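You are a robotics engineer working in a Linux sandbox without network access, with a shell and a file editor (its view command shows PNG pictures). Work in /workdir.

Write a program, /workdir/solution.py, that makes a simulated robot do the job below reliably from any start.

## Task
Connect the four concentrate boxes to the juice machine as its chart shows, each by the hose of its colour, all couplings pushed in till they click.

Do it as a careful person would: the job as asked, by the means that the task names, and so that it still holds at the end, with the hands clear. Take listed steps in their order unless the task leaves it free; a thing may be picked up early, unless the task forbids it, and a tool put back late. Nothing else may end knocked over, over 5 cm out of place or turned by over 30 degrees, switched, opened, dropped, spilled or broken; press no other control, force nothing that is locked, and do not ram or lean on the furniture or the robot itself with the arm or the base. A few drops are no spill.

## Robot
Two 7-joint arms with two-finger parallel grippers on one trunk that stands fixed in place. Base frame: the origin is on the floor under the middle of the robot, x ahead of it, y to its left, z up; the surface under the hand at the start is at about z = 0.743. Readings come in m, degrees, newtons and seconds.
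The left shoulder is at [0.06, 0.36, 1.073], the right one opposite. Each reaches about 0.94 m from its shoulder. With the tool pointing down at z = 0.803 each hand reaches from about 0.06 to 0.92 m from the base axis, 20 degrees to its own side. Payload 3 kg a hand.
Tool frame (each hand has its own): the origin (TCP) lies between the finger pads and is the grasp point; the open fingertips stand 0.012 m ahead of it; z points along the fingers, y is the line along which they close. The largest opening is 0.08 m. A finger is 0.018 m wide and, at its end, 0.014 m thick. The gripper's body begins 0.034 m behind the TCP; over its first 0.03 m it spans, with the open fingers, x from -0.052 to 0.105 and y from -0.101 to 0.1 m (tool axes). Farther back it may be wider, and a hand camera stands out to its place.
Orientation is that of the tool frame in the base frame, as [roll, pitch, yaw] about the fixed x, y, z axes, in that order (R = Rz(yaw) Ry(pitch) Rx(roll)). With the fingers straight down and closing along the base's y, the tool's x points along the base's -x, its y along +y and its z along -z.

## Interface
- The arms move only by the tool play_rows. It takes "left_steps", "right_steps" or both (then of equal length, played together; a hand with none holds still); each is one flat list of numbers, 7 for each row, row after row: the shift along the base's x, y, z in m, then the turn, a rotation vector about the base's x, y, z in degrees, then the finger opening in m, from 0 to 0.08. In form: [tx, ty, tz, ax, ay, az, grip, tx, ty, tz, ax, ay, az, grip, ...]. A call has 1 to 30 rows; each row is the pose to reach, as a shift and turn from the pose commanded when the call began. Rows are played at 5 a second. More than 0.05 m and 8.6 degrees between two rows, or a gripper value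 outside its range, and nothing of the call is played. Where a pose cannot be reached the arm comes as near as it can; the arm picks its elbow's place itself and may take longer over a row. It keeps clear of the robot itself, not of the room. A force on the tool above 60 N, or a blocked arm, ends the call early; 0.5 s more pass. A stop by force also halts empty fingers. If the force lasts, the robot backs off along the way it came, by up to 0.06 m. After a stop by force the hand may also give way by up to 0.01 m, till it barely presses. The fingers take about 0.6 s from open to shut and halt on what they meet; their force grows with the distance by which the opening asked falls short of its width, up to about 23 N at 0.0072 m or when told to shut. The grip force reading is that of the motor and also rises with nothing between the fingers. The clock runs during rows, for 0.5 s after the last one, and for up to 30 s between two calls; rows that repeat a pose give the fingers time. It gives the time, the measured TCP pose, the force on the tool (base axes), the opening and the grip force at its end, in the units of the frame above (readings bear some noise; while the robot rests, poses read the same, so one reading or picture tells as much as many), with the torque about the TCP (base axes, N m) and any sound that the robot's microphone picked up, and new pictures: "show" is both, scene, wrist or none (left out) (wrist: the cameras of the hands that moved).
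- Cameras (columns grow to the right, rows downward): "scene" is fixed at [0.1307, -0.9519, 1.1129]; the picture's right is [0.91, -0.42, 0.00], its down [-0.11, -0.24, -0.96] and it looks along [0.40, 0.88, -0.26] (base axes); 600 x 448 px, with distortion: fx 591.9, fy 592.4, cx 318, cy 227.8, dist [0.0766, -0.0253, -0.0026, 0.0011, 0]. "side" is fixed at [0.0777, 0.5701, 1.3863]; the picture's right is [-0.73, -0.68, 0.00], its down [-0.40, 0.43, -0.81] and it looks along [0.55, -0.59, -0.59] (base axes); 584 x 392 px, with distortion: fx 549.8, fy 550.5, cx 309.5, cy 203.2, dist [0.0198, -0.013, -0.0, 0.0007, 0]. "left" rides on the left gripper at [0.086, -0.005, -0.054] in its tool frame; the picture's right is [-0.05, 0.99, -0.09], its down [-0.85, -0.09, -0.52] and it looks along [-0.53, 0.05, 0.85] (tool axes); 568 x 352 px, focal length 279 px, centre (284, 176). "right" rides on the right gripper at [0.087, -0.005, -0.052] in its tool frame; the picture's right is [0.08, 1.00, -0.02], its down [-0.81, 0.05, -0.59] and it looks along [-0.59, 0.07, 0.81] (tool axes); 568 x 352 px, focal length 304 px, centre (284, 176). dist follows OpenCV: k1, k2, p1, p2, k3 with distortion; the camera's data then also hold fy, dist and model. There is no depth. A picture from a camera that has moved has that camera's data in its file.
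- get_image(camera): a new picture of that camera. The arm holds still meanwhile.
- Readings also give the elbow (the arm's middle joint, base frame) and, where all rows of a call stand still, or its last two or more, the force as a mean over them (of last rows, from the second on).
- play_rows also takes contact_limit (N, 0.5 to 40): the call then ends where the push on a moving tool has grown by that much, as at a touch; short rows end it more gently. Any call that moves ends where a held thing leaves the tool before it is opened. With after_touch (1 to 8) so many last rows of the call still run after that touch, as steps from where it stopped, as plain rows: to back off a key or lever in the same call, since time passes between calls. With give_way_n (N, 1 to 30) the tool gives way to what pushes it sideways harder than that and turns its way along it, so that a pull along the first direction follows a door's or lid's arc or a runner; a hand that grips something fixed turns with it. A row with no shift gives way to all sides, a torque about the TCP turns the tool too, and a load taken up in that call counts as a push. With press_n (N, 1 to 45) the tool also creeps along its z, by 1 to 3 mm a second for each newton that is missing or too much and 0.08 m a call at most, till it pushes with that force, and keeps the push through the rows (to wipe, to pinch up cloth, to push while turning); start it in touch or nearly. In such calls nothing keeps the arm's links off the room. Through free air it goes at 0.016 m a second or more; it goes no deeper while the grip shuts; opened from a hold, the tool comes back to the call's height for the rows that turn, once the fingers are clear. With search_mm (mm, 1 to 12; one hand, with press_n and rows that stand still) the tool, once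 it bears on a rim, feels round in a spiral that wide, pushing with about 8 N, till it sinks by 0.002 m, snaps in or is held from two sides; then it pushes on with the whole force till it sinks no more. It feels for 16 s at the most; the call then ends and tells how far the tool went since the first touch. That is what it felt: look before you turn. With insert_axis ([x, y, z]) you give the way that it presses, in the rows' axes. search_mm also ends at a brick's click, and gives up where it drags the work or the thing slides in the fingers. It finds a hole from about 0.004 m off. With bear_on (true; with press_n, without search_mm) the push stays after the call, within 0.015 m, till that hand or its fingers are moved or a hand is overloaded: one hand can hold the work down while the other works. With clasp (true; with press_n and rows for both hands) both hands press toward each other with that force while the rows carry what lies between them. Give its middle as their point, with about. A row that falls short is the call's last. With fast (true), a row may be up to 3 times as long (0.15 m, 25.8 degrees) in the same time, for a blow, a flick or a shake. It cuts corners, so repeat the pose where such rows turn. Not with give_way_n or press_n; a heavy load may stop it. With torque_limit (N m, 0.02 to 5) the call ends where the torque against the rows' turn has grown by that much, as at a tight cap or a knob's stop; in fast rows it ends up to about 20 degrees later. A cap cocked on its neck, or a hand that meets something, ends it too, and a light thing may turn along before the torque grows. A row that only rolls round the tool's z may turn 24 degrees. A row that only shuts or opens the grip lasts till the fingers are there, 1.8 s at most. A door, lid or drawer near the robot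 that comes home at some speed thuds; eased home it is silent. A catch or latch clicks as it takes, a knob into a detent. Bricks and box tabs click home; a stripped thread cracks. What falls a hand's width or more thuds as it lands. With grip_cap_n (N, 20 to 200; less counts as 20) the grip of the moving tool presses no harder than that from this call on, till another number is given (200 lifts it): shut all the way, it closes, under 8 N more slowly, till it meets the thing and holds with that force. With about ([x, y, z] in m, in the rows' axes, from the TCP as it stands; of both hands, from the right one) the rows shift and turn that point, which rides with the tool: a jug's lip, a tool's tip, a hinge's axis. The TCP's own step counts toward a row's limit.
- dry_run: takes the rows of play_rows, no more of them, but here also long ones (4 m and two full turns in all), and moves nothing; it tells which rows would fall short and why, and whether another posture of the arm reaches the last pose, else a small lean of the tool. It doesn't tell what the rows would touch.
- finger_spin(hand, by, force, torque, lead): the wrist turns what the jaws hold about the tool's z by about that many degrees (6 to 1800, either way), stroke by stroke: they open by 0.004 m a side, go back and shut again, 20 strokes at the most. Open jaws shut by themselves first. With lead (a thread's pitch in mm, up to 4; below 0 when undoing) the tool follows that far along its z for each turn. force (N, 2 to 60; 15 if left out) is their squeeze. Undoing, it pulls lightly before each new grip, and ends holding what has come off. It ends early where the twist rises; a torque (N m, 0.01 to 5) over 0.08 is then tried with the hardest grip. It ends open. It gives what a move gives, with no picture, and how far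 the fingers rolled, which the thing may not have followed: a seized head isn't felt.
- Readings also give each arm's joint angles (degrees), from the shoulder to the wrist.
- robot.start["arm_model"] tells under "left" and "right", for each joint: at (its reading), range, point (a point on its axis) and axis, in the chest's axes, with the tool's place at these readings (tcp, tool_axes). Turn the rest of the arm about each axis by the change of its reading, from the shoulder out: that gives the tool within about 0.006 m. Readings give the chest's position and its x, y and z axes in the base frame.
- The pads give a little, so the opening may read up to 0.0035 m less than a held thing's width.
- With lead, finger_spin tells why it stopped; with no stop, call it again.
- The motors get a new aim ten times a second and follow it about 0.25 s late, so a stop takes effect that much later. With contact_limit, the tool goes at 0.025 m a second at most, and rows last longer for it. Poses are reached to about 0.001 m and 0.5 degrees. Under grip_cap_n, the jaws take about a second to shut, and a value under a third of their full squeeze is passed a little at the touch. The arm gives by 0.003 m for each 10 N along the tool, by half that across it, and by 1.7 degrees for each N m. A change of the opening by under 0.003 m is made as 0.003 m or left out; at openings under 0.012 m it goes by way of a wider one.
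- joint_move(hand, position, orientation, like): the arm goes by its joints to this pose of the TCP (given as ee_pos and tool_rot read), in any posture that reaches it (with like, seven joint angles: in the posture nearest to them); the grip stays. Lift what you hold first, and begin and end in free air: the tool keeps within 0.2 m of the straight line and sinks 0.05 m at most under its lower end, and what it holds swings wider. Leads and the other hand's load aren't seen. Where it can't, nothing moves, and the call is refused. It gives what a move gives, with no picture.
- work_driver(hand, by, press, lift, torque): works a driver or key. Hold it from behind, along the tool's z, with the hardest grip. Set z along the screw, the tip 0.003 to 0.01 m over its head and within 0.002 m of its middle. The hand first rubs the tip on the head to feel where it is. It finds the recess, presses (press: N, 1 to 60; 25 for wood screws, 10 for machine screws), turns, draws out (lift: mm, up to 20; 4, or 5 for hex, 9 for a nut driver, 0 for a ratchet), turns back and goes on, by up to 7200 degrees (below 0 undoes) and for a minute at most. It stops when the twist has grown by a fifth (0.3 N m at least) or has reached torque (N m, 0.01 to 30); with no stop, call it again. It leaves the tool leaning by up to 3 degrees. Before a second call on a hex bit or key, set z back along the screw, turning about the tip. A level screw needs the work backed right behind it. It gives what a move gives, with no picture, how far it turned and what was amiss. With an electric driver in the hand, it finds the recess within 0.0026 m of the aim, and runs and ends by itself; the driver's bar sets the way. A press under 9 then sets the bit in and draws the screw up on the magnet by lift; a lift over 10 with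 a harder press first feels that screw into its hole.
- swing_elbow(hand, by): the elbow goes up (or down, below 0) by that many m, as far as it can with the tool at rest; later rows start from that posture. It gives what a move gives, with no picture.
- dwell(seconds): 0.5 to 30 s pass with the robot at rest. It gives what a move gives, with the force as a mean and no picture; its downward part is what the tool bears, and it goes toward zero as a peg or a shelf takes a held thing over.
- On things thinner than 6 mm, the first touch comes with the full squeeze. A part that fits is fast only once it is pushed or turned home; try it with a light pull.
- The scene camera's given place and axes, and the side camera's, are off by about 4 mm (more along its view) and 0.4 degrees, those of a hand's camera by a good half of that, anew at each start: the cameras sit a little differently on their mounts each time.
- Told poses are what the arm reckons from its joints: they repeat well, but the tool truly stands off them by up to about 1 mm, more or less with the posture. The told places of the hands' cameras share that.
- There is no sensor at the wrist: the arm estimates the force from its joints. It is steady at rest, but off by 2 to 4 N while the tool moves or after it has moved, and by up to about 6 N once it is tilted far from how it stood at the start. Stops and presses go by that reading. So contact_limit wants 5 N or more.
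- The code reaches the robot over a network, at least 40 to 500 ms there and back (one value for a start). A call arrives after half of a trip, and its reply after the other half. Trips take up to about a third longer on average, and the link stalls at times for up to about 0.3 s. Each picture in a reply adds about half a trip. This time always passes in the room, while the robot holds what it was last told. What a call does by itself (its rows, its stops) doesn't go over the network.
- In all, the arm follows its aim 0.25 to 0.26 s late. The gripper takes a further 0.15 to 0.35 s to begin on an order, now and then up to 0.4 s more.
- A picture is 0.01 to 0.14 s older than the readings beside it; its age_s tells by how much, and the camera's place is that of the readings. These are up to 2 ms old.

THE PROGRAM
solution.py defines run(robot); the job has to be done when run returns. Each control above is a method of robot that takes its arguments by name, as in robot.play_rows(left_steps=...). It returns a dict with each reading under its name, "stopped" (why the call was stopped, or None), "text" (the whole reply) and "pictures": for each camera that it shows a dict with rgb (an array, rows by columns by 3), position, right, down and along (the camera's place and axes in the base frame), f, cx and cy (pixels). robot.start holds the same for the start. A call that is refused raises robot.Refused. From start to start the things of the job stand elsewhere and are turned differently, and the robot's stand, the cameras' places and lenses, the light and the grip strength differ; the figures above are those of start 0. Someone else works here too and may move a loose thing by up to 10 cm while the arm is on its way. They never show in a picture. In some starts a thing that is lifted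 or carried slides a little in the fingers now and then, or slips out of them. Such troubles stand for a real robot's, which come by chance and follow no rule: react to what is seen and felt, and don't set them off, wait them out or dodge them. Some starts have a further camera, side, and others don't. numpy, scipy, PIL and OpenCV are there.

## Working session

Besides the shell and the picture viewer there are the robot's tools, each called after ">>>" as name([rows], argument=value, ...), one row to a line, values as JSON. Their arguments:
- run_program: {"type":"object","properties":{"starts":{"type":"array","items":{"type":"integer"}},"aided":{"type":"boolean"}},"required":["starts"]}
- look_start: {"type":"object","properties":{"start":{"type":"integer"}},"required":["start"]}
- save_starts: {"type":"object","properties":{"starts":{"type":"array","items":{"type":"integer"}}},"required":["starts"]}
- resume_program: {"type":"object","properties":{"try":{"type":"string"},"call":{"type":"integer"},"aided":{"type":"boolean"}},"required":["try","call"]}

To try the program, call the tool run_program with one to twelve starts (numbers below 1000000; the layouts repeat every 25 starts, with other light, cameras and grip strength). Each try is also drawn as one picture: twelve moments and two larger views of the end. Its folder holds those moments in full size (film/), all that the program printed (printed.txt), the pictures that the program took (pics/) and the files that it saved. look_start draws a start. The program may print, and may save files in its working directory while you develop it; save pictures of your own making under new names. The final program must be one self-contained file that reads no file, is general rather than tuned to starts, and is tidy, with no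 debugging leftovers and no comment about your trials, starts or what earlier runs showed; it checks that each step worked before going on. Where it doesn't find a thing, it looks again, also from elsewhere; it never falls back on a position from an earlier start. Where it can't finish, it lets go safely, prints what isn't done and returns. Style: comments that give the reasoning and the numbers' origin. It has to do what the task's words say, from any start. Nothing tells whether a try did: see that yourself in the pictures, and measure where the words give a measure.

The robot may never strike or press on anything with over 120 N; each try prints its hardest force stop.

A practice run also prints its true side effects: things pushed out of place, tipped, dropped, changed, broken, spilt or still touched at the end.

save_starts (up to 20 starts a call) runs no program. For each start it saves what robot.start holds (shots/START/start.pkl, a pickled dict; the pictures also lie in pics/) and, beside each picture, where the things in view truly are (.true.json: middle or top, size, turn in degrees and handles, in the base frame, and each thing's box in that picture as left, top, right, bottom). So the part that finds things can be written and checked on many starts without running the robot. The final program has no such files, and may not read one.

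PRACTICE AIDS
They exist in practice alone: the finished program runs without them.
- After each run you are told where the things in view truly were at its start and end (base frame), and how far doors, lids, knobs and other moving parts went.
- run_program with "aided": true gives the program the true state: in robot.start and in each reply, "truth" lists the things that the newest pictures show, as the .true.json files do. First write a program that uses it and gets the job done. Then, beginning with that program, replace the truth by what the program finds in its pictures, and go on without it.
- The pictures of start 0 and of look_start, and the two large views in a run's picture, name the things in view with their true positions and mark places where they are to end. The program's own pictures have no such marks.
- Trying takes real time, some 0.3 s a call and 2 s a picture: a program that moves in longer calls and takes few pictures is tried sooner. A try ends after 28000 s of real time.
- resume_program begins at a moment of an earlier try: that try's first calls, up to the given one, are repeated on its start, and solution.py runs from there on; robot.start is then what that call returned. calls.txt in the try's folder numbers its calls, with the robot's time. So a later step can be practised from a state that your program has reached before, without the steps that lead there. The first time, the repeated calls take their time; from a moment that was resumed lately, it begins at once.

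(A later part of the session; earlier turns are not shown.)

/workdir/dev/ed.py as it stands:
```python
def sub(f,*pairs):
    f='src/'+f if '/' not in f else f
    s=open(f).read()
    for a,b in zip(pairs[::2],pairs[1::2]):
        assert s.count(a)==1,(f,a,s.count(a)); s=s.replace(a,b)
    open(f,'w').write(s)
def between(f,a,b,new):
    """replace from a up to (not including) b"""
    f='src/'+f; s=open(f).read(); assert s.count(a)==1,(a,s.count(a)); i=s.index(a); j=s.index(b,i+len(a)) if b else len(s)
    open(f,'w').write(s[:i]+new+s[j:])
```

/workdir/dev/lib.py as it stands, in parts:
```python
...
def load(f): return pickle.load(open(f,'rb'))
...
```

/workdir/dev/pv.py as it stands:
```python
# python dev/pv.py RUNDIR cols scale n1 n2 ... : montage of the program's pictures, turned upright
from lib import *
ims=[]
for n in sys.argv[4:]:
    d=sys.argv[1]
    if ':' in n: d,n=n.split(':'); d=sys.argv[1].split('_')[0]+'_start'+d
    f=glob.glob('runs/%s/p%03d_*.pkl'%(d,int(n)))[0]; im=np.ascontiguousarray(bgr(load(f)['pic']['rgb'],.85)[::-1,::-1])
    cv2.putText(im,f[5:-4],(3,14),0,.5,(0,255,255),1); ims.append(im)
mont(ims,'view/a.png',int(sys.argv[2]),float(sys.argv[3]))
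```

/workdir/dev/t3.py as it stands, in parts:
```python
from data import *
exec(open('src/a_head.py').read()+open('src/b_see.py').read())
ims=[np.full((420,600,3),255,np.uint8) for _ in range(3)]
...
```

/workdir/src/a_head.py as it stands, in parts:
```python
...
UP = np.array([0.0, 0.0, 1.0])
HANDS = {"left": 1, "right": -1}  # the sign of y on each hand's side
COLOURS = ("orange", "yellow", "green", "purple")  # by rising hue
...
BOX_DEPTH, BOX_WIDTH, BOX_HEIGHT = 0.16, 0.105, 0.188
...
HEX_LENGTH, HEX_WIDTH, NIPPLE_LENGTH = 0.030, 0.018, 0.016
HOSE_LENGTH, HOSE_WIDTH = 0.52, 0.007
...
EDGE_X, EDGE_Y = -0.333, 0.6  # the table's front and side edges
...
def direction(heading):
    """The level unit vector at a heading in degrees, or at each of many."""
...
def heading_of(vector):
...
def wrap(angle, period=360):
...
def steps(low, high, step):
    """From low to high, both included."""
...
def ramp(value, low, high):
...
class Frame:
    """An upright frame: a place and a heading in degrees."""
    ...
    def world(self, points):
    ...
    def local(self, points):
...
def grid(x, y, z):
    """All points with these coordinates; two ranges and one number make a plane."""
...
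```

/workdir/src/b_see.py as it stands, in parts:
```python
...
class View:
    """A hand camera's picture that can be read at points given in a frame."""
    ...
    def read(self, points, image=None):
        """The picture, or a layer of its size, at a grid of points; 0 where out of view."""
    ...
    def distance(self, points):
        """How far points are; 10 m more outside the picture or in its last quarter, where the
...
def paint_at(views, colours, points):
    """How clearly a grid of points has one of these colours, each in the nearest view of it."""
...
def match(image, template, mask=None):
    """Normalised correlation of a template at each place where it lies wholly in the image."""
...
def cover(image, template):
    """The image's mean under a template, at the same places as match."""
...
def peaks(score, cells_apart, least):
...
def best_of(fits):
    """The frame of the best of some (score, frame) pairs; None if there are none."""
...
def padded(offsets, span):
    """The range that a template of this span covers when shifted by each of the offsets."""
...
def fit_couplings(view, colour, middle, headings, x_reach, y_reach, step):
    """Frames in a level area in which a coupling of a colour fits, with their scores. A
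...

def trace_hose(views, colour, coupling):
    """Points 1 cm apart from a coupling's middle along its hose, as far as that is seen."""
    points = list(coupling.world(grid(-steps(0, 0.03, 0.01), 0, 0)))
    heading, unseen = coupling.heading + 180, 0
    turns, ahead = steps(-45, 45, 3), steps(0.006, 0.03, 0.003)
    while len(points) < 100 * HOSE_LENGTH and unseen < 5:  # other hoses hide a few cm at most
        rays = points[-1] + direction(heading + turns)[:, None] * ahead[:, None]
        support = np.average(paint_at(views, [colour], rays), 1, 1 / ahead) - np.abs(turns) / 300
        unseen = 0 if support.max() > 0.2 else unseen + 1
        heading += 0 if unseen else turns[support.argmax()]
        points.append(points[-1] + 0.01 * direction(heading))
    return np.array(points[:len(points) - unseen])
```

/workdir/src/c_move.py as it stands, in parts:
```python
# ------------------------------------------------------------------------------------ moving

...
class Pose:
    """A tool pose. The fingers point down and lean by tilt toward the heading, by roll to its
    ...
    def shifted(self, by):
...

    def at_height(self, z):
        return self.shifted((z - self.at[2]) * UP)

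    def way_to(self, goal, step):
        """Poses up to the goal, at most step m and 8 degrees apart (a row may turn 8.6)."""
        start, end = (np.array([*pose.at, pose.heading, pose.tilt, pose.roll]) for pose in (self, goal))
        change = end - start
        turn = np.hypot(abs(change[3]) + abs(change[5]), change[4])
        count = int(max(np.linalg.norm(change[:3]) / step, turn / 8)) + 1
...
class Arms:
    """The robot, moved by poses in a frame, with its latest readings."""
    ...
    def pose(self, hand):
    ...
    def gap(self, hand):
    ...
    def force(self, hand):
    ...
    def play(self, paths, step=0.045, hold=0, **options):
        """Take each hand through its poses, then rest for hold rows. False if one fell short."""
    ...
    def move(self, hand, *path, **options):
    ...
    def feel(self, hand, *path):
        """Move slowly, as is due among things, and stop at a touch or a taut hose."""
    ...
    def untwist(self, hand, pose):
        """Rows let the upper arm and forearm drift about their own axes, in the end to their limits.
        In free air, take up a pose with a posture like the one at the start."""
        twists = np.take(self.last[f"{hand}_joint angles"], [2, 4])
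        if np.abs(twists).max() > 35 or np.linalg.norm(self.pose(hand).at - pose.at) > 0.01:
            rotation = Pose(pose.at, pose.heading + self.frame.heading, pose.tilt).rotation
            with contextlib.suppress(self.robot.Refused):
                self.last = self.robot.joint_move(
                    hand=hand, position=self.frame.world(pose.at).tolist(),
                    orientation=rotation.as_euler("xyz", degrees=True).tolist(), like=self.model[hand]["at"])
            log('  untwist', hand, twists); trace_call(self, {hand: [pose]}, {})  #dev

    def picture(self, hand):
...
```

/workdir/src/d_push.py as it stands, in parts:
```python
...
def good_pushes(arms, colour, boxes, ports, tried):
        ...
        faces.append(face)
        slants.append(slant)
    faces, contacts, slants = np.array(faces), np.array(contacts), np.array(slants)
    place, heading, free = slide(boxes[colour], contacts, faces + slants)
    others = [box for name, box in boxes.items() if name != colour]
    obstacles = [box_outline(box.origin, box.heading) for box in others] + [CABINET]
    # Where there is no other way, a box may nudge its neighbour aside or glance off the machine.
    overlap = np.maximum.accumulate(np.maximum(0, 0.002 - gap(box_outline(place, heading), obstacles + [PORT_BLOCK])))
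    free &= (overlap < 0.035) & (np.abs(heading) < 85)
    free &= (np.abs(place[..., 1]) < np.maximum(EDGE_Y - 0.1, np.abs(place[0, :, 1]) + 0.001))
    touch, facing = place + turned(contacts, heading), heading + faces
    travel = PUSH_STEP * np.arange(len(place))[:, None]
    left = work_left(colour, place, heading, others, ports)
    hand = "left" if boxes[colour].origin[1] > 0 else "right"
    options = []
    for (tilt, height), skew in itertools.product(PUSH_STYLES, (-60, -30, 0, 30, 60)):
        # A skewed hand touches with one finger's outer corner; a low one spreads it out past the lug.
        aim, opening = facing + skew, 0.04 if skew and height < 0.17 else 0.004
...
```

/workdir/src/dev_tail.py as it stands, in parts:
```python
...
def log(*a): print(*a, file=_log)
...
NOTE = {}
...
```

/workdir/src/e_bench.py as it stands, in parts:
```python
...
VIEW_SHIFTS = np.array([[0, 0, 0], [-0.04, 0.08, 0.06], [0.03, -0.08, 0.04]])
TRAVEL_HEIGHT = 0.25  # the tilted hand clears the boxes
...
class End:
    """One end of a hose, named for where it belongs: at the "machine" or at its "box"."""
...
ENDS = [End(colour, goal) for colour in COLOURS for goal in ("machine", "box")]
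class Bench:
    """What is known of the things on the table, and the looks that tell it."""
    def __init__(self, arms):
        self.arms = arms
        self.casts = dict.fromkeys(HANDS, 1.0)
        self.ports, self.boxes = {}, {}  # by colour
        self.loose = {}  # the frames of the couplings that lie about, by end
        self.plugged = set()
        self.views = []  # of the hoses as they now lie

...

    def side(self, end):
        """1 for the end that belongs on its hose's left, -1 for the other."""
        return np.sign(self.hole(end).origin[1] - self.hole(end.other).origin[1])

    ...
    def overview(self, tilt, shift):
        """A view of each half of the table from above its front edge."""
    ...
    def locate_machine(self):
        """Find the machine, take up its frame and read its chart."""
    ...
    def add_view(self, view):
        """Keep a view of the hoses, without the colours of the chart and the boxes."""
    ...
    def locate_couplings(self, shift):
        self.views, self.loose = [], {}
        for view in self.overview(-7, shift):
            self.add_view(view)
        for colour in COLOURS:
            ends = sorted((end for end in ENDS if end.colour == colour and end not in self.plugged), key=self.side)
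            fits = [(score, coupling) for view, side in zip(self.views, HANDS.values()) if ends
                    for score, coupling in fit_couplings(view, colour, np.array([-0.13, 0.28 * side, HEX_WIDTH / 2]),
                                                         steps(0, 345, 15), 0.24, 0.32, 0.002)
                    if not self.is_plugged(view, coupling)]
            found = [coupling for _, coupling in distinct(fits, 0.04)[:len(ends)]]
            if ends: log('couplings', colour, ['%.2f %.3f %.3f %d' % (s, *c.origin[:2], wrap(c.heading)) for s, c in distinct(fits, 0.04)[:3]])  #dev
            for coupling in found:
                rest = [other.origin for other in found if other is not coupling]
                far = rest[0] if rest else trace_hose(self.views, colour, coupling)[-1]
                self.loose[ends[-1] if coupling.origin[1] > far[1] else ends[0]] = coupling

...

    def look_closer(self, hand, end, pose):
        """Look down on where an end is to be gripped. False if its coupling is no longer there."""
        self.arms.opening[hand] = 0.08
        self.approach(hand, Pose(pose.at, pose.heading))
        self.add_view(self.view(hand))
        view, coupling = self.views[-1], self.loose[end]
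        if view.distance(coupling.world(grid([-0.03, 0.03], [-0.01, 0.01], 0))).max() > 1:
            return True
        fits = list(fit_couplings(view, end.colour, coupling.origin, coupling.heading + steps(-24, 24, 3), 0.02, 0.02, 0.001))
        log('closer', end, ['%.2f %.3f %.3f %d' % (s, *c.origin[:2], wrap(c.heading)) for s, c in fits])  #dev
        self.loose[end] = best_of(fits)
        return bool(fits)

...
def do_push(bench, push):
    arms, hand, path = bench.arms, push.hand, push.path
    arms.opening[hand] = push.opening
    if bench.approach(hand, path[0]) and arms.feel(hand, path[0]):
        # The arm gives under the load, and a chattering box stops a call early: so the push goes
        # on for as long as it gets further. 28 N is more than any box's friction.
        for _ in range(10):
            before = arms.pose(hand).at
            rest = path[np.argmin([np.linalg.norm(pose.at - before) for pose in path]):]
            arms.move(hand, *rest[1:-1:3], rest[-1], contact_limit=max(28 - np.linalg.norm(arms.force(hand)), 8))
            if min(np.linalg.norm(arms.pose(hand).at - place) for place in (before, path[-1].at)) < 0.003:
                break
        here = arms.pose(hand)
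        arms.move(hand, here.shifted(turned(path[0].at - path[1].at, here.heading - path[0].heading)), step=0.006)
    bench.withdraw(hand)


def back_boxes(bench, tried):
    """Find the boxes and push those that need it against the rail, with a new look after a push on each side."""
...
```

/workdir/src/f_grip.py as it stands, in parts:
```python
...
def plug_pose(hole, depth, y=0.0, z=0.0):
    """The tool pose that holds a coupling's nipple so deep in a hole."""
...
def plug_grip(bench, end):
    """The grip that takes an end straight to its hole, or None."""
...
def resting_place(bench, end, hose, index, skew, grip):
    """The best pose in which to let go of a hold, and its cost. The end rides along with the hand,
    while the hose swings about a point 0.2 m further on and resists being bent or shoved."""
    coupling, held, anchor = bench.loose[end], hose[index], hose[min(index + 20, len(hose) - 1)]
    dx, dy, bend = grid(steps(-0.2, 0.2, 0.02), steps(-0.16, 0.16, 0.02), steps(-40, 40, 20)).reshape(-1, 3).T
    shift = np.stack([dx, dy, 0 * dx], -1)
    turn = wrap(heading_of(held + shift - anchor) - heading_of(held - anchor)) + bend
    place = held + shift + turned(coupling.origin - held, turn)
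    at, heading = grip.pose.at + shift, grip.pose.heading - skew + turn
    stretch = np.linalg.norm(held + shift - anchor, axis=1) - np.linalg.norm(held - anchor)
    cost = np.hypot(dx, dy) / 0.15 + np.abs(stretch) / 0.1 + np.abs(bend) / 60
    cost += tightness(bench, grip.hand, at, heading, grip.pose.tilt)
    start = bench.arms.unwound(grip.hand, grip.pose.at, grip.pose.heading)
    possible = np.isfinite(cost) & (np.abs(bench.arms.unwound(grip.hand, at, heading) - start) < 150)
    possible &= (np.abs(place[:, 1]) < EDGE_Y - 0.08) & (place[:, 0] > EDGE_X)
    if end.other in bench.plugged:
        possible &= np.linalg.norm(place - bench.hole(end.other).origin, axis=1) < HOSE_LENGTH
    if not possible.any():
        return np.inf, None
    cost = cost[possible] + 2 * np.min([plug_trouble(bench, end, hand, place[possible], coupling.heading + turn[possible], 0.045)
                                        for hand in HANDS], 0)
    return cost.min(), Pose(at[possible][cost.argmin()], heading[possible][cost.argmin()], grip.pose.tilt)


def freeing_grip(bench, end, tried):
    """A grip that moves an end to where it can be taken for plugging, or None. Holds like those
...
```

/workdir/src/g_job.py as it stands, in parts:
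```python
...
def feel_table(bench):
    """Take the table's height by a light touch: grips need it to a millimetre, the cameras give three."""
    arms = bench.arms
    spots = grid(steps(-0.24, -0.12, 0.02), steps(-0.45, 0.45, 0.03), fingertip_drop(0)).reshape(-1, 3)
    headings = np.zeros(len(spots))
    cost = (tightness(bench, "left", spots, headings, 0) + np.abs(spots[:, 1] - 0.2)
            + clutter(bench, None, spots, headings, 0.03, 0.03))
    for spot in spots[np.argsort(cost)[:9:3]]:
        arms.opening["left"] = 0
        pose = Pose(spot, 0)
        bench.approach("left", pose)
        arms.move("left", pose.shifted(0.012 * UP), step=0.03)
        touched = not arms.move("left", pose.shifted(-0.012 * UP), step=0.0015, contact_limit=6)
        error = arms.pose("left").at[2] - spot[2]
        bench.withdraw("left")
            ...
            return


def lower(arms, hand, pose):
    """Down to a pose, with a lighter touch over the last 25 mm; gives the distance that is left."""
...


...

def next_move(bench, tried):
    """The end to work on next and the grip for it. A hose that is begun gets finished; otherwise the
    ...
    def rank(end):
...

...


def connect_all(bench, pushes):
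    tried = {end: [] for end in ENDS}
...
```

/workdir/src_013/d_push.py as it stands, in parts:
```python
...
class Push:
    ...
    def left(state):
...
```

```bash
cd /workdir && cp -r src src_016 && python - <<'E'
import sys; sys.path.insert(0,'dev')
from ed import *
sub('c_move.py','''    def at_height(self, z):
        return self.shifted((z - self.at[2]) * UP)
''','''    def at_height(self, z):
        return self.shifted((z - self.at[2]) * UP)

    def upright(self, z):
        """With the fingers straight down and the hand over the same ground. The arm travels and
        turns like this: a leaning hand takes the wrist through its straight pose, where it flips."""
        return Pose(self.at - self.tilt / 1000 * direction(self.heading), self.heading).at_height(z)
''','''        if np.abs(twists).max() > 35 or np.linalg.norm(self.pose(hand).at - pose.at) > 0.01:
''','''        miss = np.linalg.norm(self.pose(hand).at - pose.at)
        if (np.abs(twists).max() > 25 or miss > 0.01) and miss < 0.15:
''')
sub('b_see.py','''def trace_hose(''','''def find_socket(view, guess):
    """The socket near a guess, a pale ring of 23 mm round a dark hole, or None."""
    step = 0.0005
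    span, ys, zs = (steps(-reach, reach, step) for reach in (0.014, 0.02, 0.012))
    radius = np.hypot(*np.meshgrid(span, span))
    ring = ramp(radius, 0.004, 0.006) * ramp(radius, 0.0125, 0.0105)
    face = view.read(guess.world(grid(0, padded(ys, span), padded(zs, span))), view.rgb.min(2))
    score = match(face, ring, radius < 0.014)
    log('socket %.2f' % score.max(), [(round(ys[i], 4), round(zs[j], 4)) for i, j in np.argwhere(score == score.max())])  #dev
    return best_of((score[i, j], Frame(guess.world([0, ys[i], 0]), guess.heading))
                   for i, j in peaks(score, len(ys), 0.55))


def trace_hose(''')
between('e_bench.py','    def look_closer(','# ------','''    def look_at_socket(self, hand, end):
        """Correct a box's place by its socket, seen from straight ahead."""
        hole, box = self.hole(end), self.boxes[end.colour]
        self.arms.opening[hand] = 0.08
        self.approach(hand, Pose(hole.world([-0.17, 0, 0]), hole.heading))
        NOTE['hole'] = (hole.origin, hole.heading, end.colour)  #dev
        socket = find_socket(self.view(hand), hole)
        NOTE.pop('hole')  #dev
        if socket:
            self.boxes[end.colour] = Frame(box.origin + socket.origin - hole.origin, box.heading)

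    def look_closer(self, hand, end, pose):
        """Look down on where an end is to be gripped. False if its coupling is no longer there."""
        self.arms.opening[hand] = 0.08
        self.approach(hand, pose)
        self.add_view(self.view(hand))
        view, coupling = self.views[-1], self.loose[end]
        if view.distance(coupling.world(grid([-0.03, 0.03], [-0.01, 0.01], 0))).max() > 1:
            return True
        fits = list(fit_couplings(view, end.colour, coupling.origin, coupling.heading + steps(-24, 24, 3), 0.02, 0.02, 0.001))
        log('closer', end, ['%.2f %.3f %.3f %d' % (s, *c.origin[:2], wrap(c.heading)) for s, c in fits])  #dev
        self.loose[end] = best_of(fits)
        return bool(fits)

    def approach(self, hand, pose):
        """Bring a hand over a pose, from the front so as to miss the machine; the other one makes room."""
        other, = HANDS.keys() - {hand}
        aside = Pose(self.arms.frame.local([0.4, 0.55 * HANDS[other], 1.2]), 0)
        return self.arms.play({hand: way_out(pose)[:0:-1], other: [aside]})

    def withdraw(self, hand):
        self.arms.move(hand, *way_out(self.arms.pose(hand)), step=0.025)


def way_out(pose):
    """Upright, then straight up, then forward far enough to pass the machine."""
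    over = pose.upright(TRAVEL_HEIGHT)
    return [pose.upright(min(pose.at[2] + 0.07, TRAVEL_HEIGHT)), over, over.shifted(min(0, -0.12 - over.at[0]) * direction(0))]


''')
sub('e_bench.py','arms.feel(hand, path[0]):','arms.feel(hand, way_out(path[0])[0], path[0]):')
sub('d_push.py','''    free &= (overlap < 0.035) & (np.abs(heading) < 85)''','''    # A slanted push would slip then.
    free &= (overlap < np.where(np.abs(slants) > 20, 0.003, 0.035)) & (np.abs(heading) < 85)''')
sub('f_grip.py','''    dx, dy, bend = grid(steps(-0.2, 0.2, 0.02), steps(-0.16, 0.16, 0.02), steps(-40, 40, 20)).reshape(-1, 3).T
    shift = np.stack([dx, dy, 0 * dx], -1)
    turn = wrap(heading_of(held + shift - anchor) - heading_of(held - anchor)) + bend
''','''    shift = grid(steps(-0.2, 0.2, 0.015), steps(-0.16, 0.16, 0.02), 0).reshape(-1, 3)
    turn = wrap(heading_of(held + shift - anchor) - heading_of(held - anchor))
''','np.hypot(dx, dy) / 0.15 + np.abs(stretch) / 0.1 + np.abs(bend) / 60','np.linalg.norm(shift, axis=1) / 0.2 + np.abs(stretch) / 0.1',
'and resists being bent or shoved."""','and springs back from any bend or shove."""')
E
python dev/t4.py
```

```text
200 || o z8>1 g z8>-1 || p z11>-1 y z8>-23 y*z8>-1 1.9s
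202 || o z8>18 o*z8>1 g z8>0 || y z8>-1 p*z8>-1 1.5s
204 || o*z8>-1 g*z11>1 || y z8>-13 y*z8>-1 p z8>0 1.6s
206 || o z8>45 g z17>1 FAIL || y z8>-9 y z8>-1 p z8>-1 27.8s
208 || o*z8>0 g z8>1 o z17>0 || y z8>-48 p z11>0 y z8>-47 y z17>-1 3.8s
213 || o z8>28 o*z8>1 g z8>1 || p z17>-1 y z8>-1 1.7s
216 || o z8>19 o z8>1 g*z11>-1 || y z8>-26 y*z8>0 p z8>0 2.0s
218 || g z8>-1 o z8>1 || p z8>0 y z8>1 1.4s
219 || o z8>25 o*z8>1 g z8>-1 || y z8>-8 y*z8>-1 p z8>0 2.2s
220 || g z17>1 o z8>14 o z8>1 || p z8>0 y z8>1 1.7s
222 || o z17>0 g z8>1 || y z8>0 p z11>0 1.4s
224 || o*z8>8 o z17>1 g z8>1 || y z8>-22 p z17>-1 y z8>-17 y*z8>0 3.1s
301 || o z8>15 o z8>1 g z8>1 || y z17>1 p*z11>1 1.7s
305 || o*z8>0 g z8>1 || p z11>0 y z8>1 1.3s
307 || g z8>1 o z8>-1 || y z8>1 p z8>-1 1.4s
309 || g z8>1 o z11>0 || p*z8>-1 y z17>0 1.4s
310 || o*z8>-1 g*z11>0 || p z11>0 y z17>1 1.4s
311 || g z17>0 o z8>-1 || y z8>-1 1.1s
312 || g z8>1 o z8>0 || y z17>1 p*z8>1 1.4s
314 || o z8>0 g z8>0 || y z8>-1 p z17>-1 1.4s
315 || o z8>1 g z8>1 || p z8>1 y z8>-35 y z8>-46 y*z8>-1 4.2s
317 || g z8>0 o z8>1 || p z8>-1 y z8>0 1.4s
321 || o z8>24 o*z8>0 g z8>1 || p z8>-1 y z8>1 1.7s
```

```bash
cd /workdir && python - <<'E'
import sys; sys.path.insert(0,'dev')
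from ed import *
sub('d_push.py','np.maximum(EDGE_Y - 0.1, np.abs','np.maximum(EDGE_Y - 0.065, np.abs')
E
python dev/t4.py | grep -E "^(206|208|216|224|315|219|305|301|310)|FAIL"
```

```text
206 || g z17>0 o*z11>29 o z8>16 o*z8>1 || y z8>-9 y z8>-1 p z8>-1 8.6s
208 || o*z8>0 g z8>1 o z17>0 || y z8>-48 p z11>0 y z8>-47 y z17>-1 3.7s
216 || o z8>19 o z8>1 g*z11>-1 || y z8>-26 y*z8>0 p z8>0 2.1s
219 || o z8>25 o*z8>1 g z8>-1 || y z8>-8 y*z8>-1 p z8>0 2.2s
224 || o*z8>8 o z17>1 g z8>1 || y z8>-22 p z17>-1 y z8>-17 y*z8>0 3.1s
301 || o z8>15 o z8>1 g z8>1 || y z17>1 p*z11>1 1.7s
305 || o*z8>0 g z8>1 || p z11>0 y z8>1 1.4s
310 || o*z8>-1 g*z11>0 || p z11>0 y z17>1 1.3s
315 || o z8>1 g z8>1 || p z8>1 y z8>-35 y z8>-46 y*z8>-1 4.1s
```

View /workdir/view/b.png

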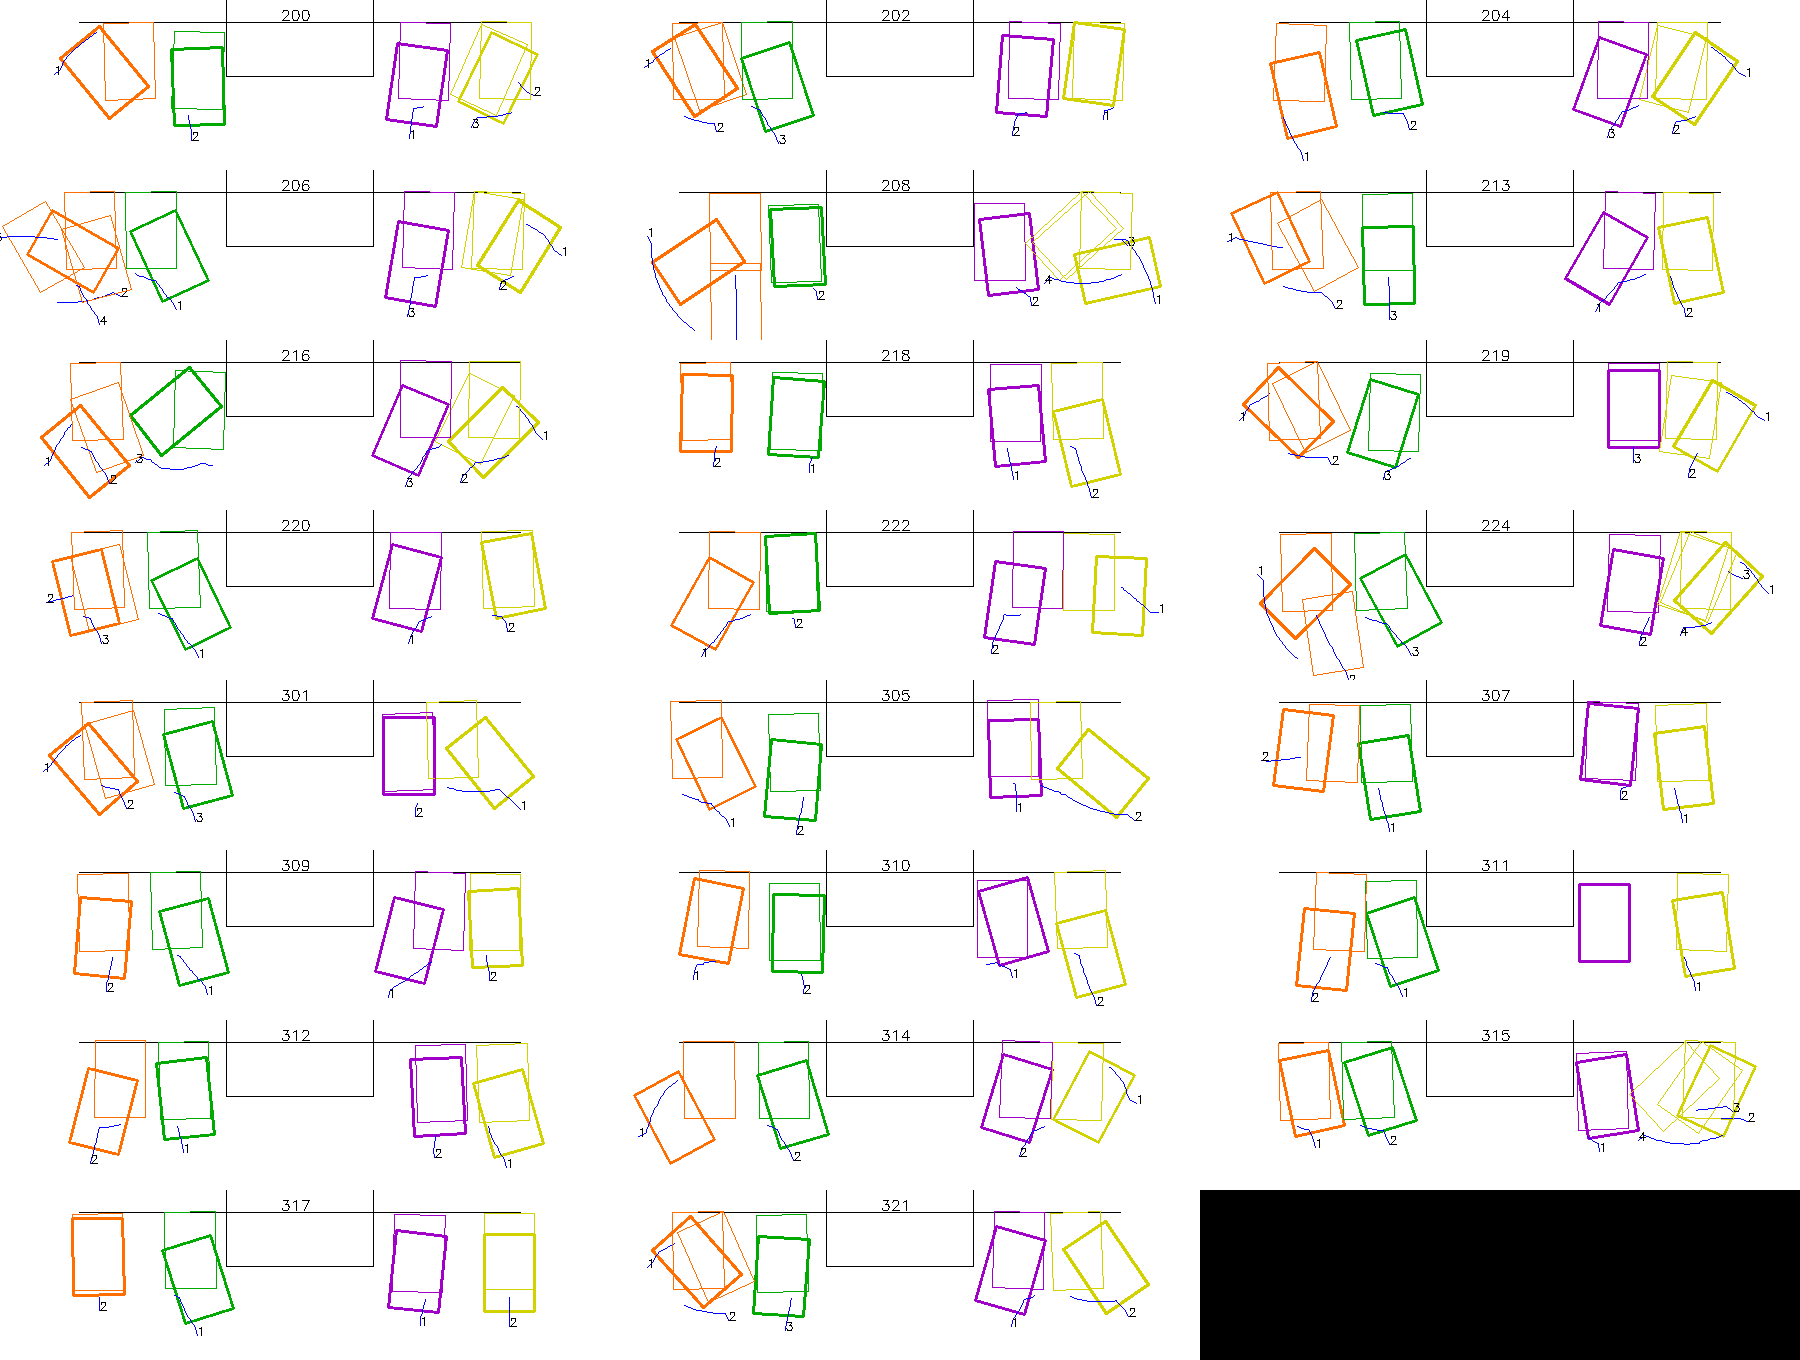

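```bash
cd /workdir && grep -h -A1 "search_mm" runs/016*/log.txt | grep -v '^--' | sed -E "s/.*search_mm': 6\}//" | paste - - | sed -E 's/  depth//' | cut -c1-230 | sort | awk 'NR%2==0' | head -40; grep -h "search" runs/016_start224/calls.txt | head -2 | cut -c1-200
```

```text
  ['the left tool went since the first touch: [0.0038, -0.0037, 0.0071]']	 [ 0.0095 -0.0038  0.006 ] False
  ['the right tool went since the first touch: [0.0001, -0.0015, -0.0052]']	 [ 0.0163 -0.0023 -0.0004] False
  ['the right tool went since the first touch: [0.0028, 0.0049, 0.0037]']	 [0.0044 0.0044 0.0033] False
  ['the right tool went since the first touch: [0.0054, -0.0062, 0.0025]']	 [ 0.0148 -0.0102  0.0017] False
 it sank and bears again, or is held from two sides; the comm ['the left tool went since the first touch: [0.0039, -0.0011, 0.0003]']	 [ 0.0098 -0.001   0.0004] False
 it sank and bears again, or is held from two sides; the comm ['the left tool went since the first touch: [0.0061, 0.0001, 0.0005]']	 [0.0122 0.0001 0.0005] False
 it sank and bears again, or is held from two sides; the comm ['the left tool went since the first touch: [0.0071, 0.0004, 0.0016]']	 [0.0157 0.0006 0.001 ] False
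 it sank and bears again, or is held from two sides; the comm ['the left tool went since the first touch: [0.009, 0.0013, 0.0021]']	 [0.0051 0.0011 0.0019] False
 it sank and bears again, or is held from two sides; the comm ['the left tool went since the first touch: [0.0114, 0.0005, 0.0005]', 'heard: snap']	 [0.0222 0.0018 0.0002] True
 it sank and bears again, or is held from two sides; the comm ['the left tool went since the first touch: [0.0117, -0.0019, 0.0013]']	 [0.0125 0.0013 0.0004] False
 it sank and bears again, or is held from two sides; the comm ['the left tool went since the first touch: [0.0133, -0.0011, -0.0013]']	 [ 0.0116 -0.0002 -0.0016] False
 it sank and bears again, or is held from two sides; the comm ['the left tool went since the first touch: [0.0158, 0.004, 0.0002]', 'heard: snap']	 [ 0.0148  0.0033 -0.0001] True
 it sank and bears again, or is held from two sides; the comm ['the left tool went since the first touch: [0.03, -0.0029, 0.0018]', 'heard: snap']	 [0.0159 0.0004 0.0007] True
 it sank and bears again, or is held from two sides; the comm ['the right tool went since the first touch: [0.0057, 0.0007, 0.0005]']	 [0.0141 0.001  0.0005] False
 it sank and bears again, or is held from two sides; the comm ['the right tool went since the first touch: [0.0063, 0.0002, 0.0007]']	 [ 0.0146  0.0009 -0.0002] False
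 it sank and bears again, or is held from two sides; the comm ['the right tool went since the first touch: [0.0072, 0.0005, 0.0016]']	 [0.014  0.0005 0.0016] False
 it sank and bears again, or is held from two sides; the comm ['the right tool went since the first touch: [0.0087, 0.0042, 0.001]']	 [0.0133 0.0096 0.0006] False
 it sank and bears again, or is held from two sides; the comm ['the right tool went since the first touch: [0.0092, -0.0007, 0.0011]', 'heard: snap']	 [0.0208 0.0006 0.0007] True
 it sank and bears again, or is held from two sides; the comm ['the right tool went since the first touch: [0.0108, 0.0017, 0.0008]']	 [0.0233 0.0015 0.0011] False
 it sank and bears again, or is held from two sides; the comm ['the right tool went since the first touch: [0.0119, -0.0007, 0.0003]', 'heard: snap']	 [ 0.0154  0.0015 -0.0005] True
 it sank and bears again, or is held from two sides; the comm ['the right tool went since the first touch: [0.0158, 0.0017, 0.0033]', 'heard: snap']	 [0.0217 0.0016 0.0029] True
 it sank and bears again, or is held from two sides; the comm ['the right tool went since the first touch: [0.0162, -0.0033, 0.001]', 'heard: snap']	 [ 0.022  -0.0006  0.0008] True
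 it sank and bears again, or is held from two sides; the comm ['the right tool went since the first touch: [0.0282, 0.0154, 0.0]']	 [0.024  0.0133 0.0032] False
 it sank and bears again, or is held from two sides; the comm ['the right tool went since the first touch: [0.0323, -0.0111, 0.0016]']	 [ 0.0199 -0.0059  0.0028] False
```

```bash
cd /workdir && cat > dev/t9.py <<'E'
# paint before each hole in the overviews, plugged against not plugged
from lib import *
import re
R={True:[],False:[]}
for d in sorted(glob.glob('runs/%s*'%sys.argv[1])):
    plugged=set(); prev=None
    for l in open(d+'/log.txt'):
        m=re.match(r'plug (\w+)/(\w+) CLICK',l)
        if m: plugged.add(End(m[1],m[2]))
        m=re.search(r'picture (p\d+_(\w+))',l)
        if m:
            if m[2]=='right' and prev and prev[1]=='left':
                P=[load(d+'/'+n+'.pkl') for n in (prev[0],m[1])]; N=P[0]['note']
                if 'boxes' in N and P[0]['pic']['along'][2]<-.85 and P[1]['pic']['along'][2]<-.8:
                    a=Arms(FakeRobot); a.frame=Frame(*N['machine']); b=Bench(a); b.boxes={c:Frame(*x) for c,x in N['boxes'].items()}; b.ports=dict(zip(COLOURS,(1,2,3,0)))
                    V=[View(p['pic'],a.frame,N['casts'][h]) for p,h in zip(P,HANDS)]
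                    for e in ENDS:
                        pts=b.hole(e).world(grid(steps(-.03,-.02,.002),steps(-.024,.024,.002),0.004))
                        v=paint_at(V,[e.colour],pts).mean(0); v=np.convolve(v,np.ones(7)/7,'valid').max()
                        R[e in plugged].append((round(float(v),2),d[-3:],m[1],e))
            prev=(m[1],m[2])
        else: prev=None
print(len(R[True]),sorted(R[True],key=lambda r:r[0])[:14]); print(len(R[False]),sorted(R[False],key=lambda r:-r[0])[:40:2])
E
python dev/t9.py 016
```

```text
452 [(0.25, '224', 'p025_right', purple/box), (0.26, '224', 'p031_right', purple/box), (0.27, '224', 'p034_right', purple/box), (0.28, '224', 'p028_right', purple/box), (0.35, '224', 'p043_right', purple/box), (0.35, '224', 'p071_right', green/box), (0.39, '224', 'p038_right', purple/box), (0.48, '202', 'p035_right', purple/machine), (0.48, '202', 'p067_right', purple/machine), (0.48, '224', 'p061_right', green/box), (0.49, '202', 'p040_right', purple/machine), (0.49, '202', 'p082_right', purple/machine), (0.49, '224', 'p056_right', green/box), (0.5, '202', 'p046_right', purple/machine)]
364 [(1.0, '216', 'p043_right', orange/box), (1.0, '216', 'p049_right', orange/box), (1.0, '216', 'p063_right', orange/box), (1.0, '216', 'p069_right', orange/box), (1.0, '216', 'p076_right', orange/box), (1.0, '216', 'p081_right', orange/box), (1.0, '216', 'p085_right', orange/box), (1.0, '216', 'p089_right', orange/box), (1.0, '216', 'p093_right', orange/box), (1.0, '224', 'p051_right', yellow/box), (1.0, '224', 'p061_right', yellow/box), (1.0, '224', 'p067_right', yellow/box), (1.0, '224', 'p071_right', yellow/box), (1.0, '224', 'p076_right', yellow/box), (1.0, '224', 'p081_right', yellow/box), (1.0, '224', 'p085_right', yellow/box), (0.99, '216', 'p055_right',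 orange/box), (0.97, '224', 'p090_right', yellow/box), (0.2, '206', 'p070_right', orange/box), (0.19, '206', 'p098_right', orange/box)]
```

```bash
cd /workdir && python dev/pv.py 016_start224 2 1 25 70
```

```text
(no output)
```

View /workdir/view/a.png

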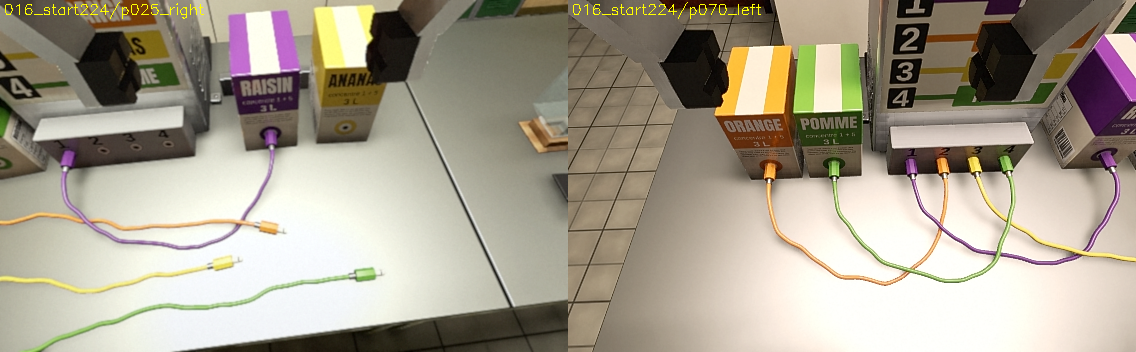

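```bash
cd /workdir && python - <<'E'
import sys; sys.path.insert(0,'dev')
from ed import *
sub('e_bench.py','''    def withdraw(self, hand):''','''    def descend(self, hand, pose):
        return self.approach(hand, pose) and self.arms.feel(hand, way_out(pose)[0], pose)

    def withdraw(self, hand):''',
'bench.approach(hand, path[0]) and arms.feel(hand, way_out(path[0])[0], path[0]):','bench.descend(hand, path[0]):',
'''        self.plugged = set()
''','''        self.clicked = set()  # the ends that were heard to go home
        self.plugged = set()  # those of them that are still seen there
''',
'''        self.views, self.loose = [], {}
        for view in self.overview(-7, shift):
            self.add_view(view)
''','''        views = self.overview(-7, shift)
        self.plugged = {end for end in self.clicked if is_filled(views, end.colour, self.hole(end))}
        if self.plugged != self.clicked: log('NOTE unseen', self.clicked - self.plugged)  #dev
        self.views, self.loose = [], {}
        for view in views:
            self.add_view(view)
''',
'''        """Correct a box's place by its socket, seen from straight ahead."""
        hole, box = self.hole(end), self.boxes[end.colour]
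''','''        """Correct a box's place by its socket, seen from straight ahead. False if it isn't there."""
        hole = self.hole(end)
''',
'''            self.boxes[end.colour] = Frame(box.origin + socket.origin - hole.origin, box.heading)
''','''            self.place_box(end.colour, socket)
        return socket is not None
''',
'''    def side(self, end):''','''    def place_box(self, colour, socket):
        self.boxes[colour] = Frame(socket.world([BOX_DEPTH / 2, 0, 0]) * [1, 1, 0], socket.heading)
        NOTE['boxes'] = {c: (b.origin, b.heading) for c, b in self.boxes.items()}  #dev

    def side(self, end):''')
sub('b_see.py','''def trace_hose(''','''def is_filled(views, colour, hole):
    """Whether a coupling of a colour stands out of a hole. Only the rear of its hexagon counts,
    since a socket has a halo of the same colour."""
    rear = hole.world(grid(steps(-0.028, -0.02, 0.002), steps(-0.024, 0.024, 0.002), 0))
    log('  filled', colour, '%.2f' % cover(paint_at(views, [colour], rear), np.ones((5, 7))).max())  #dev
    return cover(paint_at(views, [colour], rear), np.ones((5, 7))).max() > 0.22


def trace_hose(''')
sub('g_job.py','''        bench.approach("left", pose)
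        arms.move("left", pose.shifted(0.012 * UP), step=0.03)
        touched = not arms.move("left", pose.shifted(-0.012 * UP), step=0.0015, contact_limit=6)
''','''        touched = (bench.descend("left", pose.shifted(0.012 * UP))
                   and not arms.move("left", pose.shifted(-0.012 * UP), step=0.0015, contact_limit=6))
''')
between('g_job.py','def lower(','def next_move(','''def touch_down(arms, hand, pose):
    """The last of the way down, with a lighter touch; gives the distance that is left."""
    arms.move(hand, pose, step=0.003, contact_limit=7)
    return np.linalg.norm(arms.pose(hand).at - pose.at)


def holds_hexagon(arms, hand):
    return abs(arms.gap(hand) - HEX_WIDTH + 0.001) < 0.002  # the pads give by about 1 mm


def holds_any(arms, hand):
    return 0.002 < arms.gap(hand) < 0.03


def take(bench, grip):
    """Grip as planned. False if the fingers didn't get there or hold the wrong thing."""
    arms, hand = bench.arms, grip.hand
    arms.opening[hand] = grip.opening
    if not bench.descend(hand, grip.pose.shifted(0.025 * UP)):
        return False
    if touch_down(arms, hand, grip.pose) > (0.009 if grip.set_down else 0.004):
        return False
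    arms.grip(hand, 0)
    return (holds_any if grip.set_down else holds_hexagon)(arms, hand)


def set_down(arms, hand, pose, lift):
    """Carry what is held to a pose. If something stops that, it is put down where it is."""
    height = pose.at[2] + lift
    if not (holds_any(arms, hand) and arms.feel(hand, arms.pose(hand).upright(height), pose.upright(height))):
        pose = arms.pose(hand).at_height(pose.at[2] + HOSE_WIDTH)
    if holds_any(arms, hand) and arms.feel(hand, pose.shifted(0.025 * UP)):
        touch_down(arms, hand, pose)


def carry(arms, hand, hole):
    """Bring a held coupling before a hole, over the plugged ones; the hand turns only where its
    corners, 0.14 m out, miss the machine and the boxes."""
    held = arms.pose(hand)
    lifted, before = held.upright(0.1), plug_pose(hole, -0.03).upright(0.1)
    back = max(0, lifted.at[0] + 0.15) * ramp(abs(wrap(lifted.heading)), 15, 45)
    clear = lifted.shifted([-back, np.clip(before.at[1] - lifted.at[1], -back, back), 0])
    return arms.feel(hand, held.shifted(0.025 * UP), lifted, clear, before, plug_pose(hole, -0.02, 0, 0.01))


def push_in(arms, hand, hole):
    """Feel for a hole with the held coupling and push it in. True once it has clicked."""
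    clicks, inward = arms.clicks, direction(hole.heading)

    def press(force, **options):
        if arms.clicks == clicks:
            arms.move(hand, hold=11, press_n=force, insert_axis=list(inward @ arms.frame.axes), **options)
            log('  depth', hole.local(arms.pose(hand).at) - hole.local(plug_pose(hole, 0).at), arms.clicks > clicks)  #dev
        return arms.clicks > clicks

    def regrip(pose):
        arms.move(hand, arms.pose(hand).shifted(0.00025 * arms.force(hand)))
        arms.grip(hand, 0.026)
        arms.move(hand, pose, step=0.004)
        arms.grip(hand, 0)

    # The search finds a hole from 4 mm off.
    for y, z in ((0, 0), (0, 0.004), (0.005, 0), (-0.005, 0), (0, -0.004)):
        if not (holds_hexagon(arms, hand) and arms.feel(hand, plug_pose(hole, -0.015, y, z))):
            return False
        NOTE['near'] = (hole.origin, hole.heading); arms.picture(hand); NOTE.pop('near')  #dev
        arms.move(hand, plug_pose(hole, 0.025, y, z), step=0.003, contact_limit=7)
        # The first search may only slide a box home against the rail.
        if press(18, search_mm=6) or press(18, search_mm=6):
            return True
        sunk = arms.pose(hand)
        if (sunk.at - plug_pose(hole, 0.005).at) @ inward > 0:
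            # Any load from the side binds the nipple, so the hand gives way to it.
            if press(30, give_way_n=2) or press(42, give_way_n=2):
                return True
            # The coupling may have slid back between the fingers: push it from behind its hexagon.
            arms.picture(hand); log('NOTE regrip')  #dev
            regrip(sunk.shifted(-0.016 * inward))
            if holds_any(arms, hand) and press(42, give_way_n=2):
                return True
            regrip(sunk.shifted(-0.004 * inward))
        arms.move(hand, arms.pose(hand).shifted(-0.03 * inward), step=0.005)
    return False


def plug(bench, end, grip):
    """Plug a held end in, or else put it back."""
    arms, hand, hole = bench.arms, grip.hand, bench.hole(end)
    bench.clicked.discard(end)
    if not (carry(arms, hand, hole) and push_in(arms, hand, hole)):
        log('plug', end, 'NONE')  #dev
        set_down(arms, hand, grip.pose, 0.085)
        return False
    log('plug', end, 'CLICK')  #dev
    bench.clicked.add(end)
    arms.move(hand, arms.pose(hand).shifted(0.00025 * arms.force(hand)))  # the arm has given by this much
    if end.goal == "box":
        moved = arms.pose(hand).at - plug_pose(hole, NIPPLE_LENGTH).at
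        bench.place_box(end.colour, Frame(hole.origin + moved, hole.heading))
    return True


''')
between('g_job.py','def connect_all(',None,'''def work_on(bench, end, grip, tried):
    """Take one end a step further, planned anew after a closer look. False if that went wrong."""
    if not bench.look_closer(grip.hand, end, grip.pose):
        tried.append(grip.pose)
        return False
    grip = plug_grip(bench, end) or freeing_grip(bench, end, tried) or grip
    log('GRIP', grip)  #dev
    tried.append(grip.pose)
    worked = take(bench, grip)
    if not worked: log('take failed')  #dev
    if worked and grip.set_down:
        set_down(bench.arms, grip.hand, grip.set_down, grip.lift)
    elif worked:
        worked = plug(bench, end, grip)
    bench.arms.grip(grip.hand, grip.opening)
    bench.withdraw(grip.hand)
    return worked


def connect_all(bench):
    pushes, tried = [], {end: [] for end in ENDS}
    shifts = itertools.cycle(VIEW_SHIFTS)
    shift, worked = next(shifts), False
    for turn in range(45):
        # Whatever went wrong, a box may have been moved.
        boxes_fresh = not worked
        if boxes_fresh:
            back_boxes(bench, pushes)
        bench.locate_couplings(shift)
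        if len(bench.plugged) == len(ENDS):
            return
        if turn == 0:
            feel_table(bench)
        end, grip = next_move(bench, tried)
        log('NEXT', end, grip)  #dev
        if end is None:
            shift, worked = next(shifts), False
            NOTE['idle'] = NOTE.get('idle', 0) + 1  #dev
            if NOTE['idle'] > 3: return  #dev
        else:
            hole_known = end.goal == "machine" or bench.look_at_socket(grip.hand, end) or boxes_fresh
            worked = hole_known and work_on(bench, end, grip, tried[end])


def run(robot):
    bench = Bench(Arms(robot))
    try:
        bench.locate_machine()
        connect_all(bench)
    except Unfinished as reason:
        print(f"Stopped: {reason}.")
    for end in ENDS:
        if end not in bench.plugged:
            print(f"Not done: the {end.colour} hose isn't connected to the {end.goal}.")


''')
sub('g_job.py','for turn in range(45):','for turn in range(26):')
E
dev/build.sh
```

```text
1278 solution.py
```

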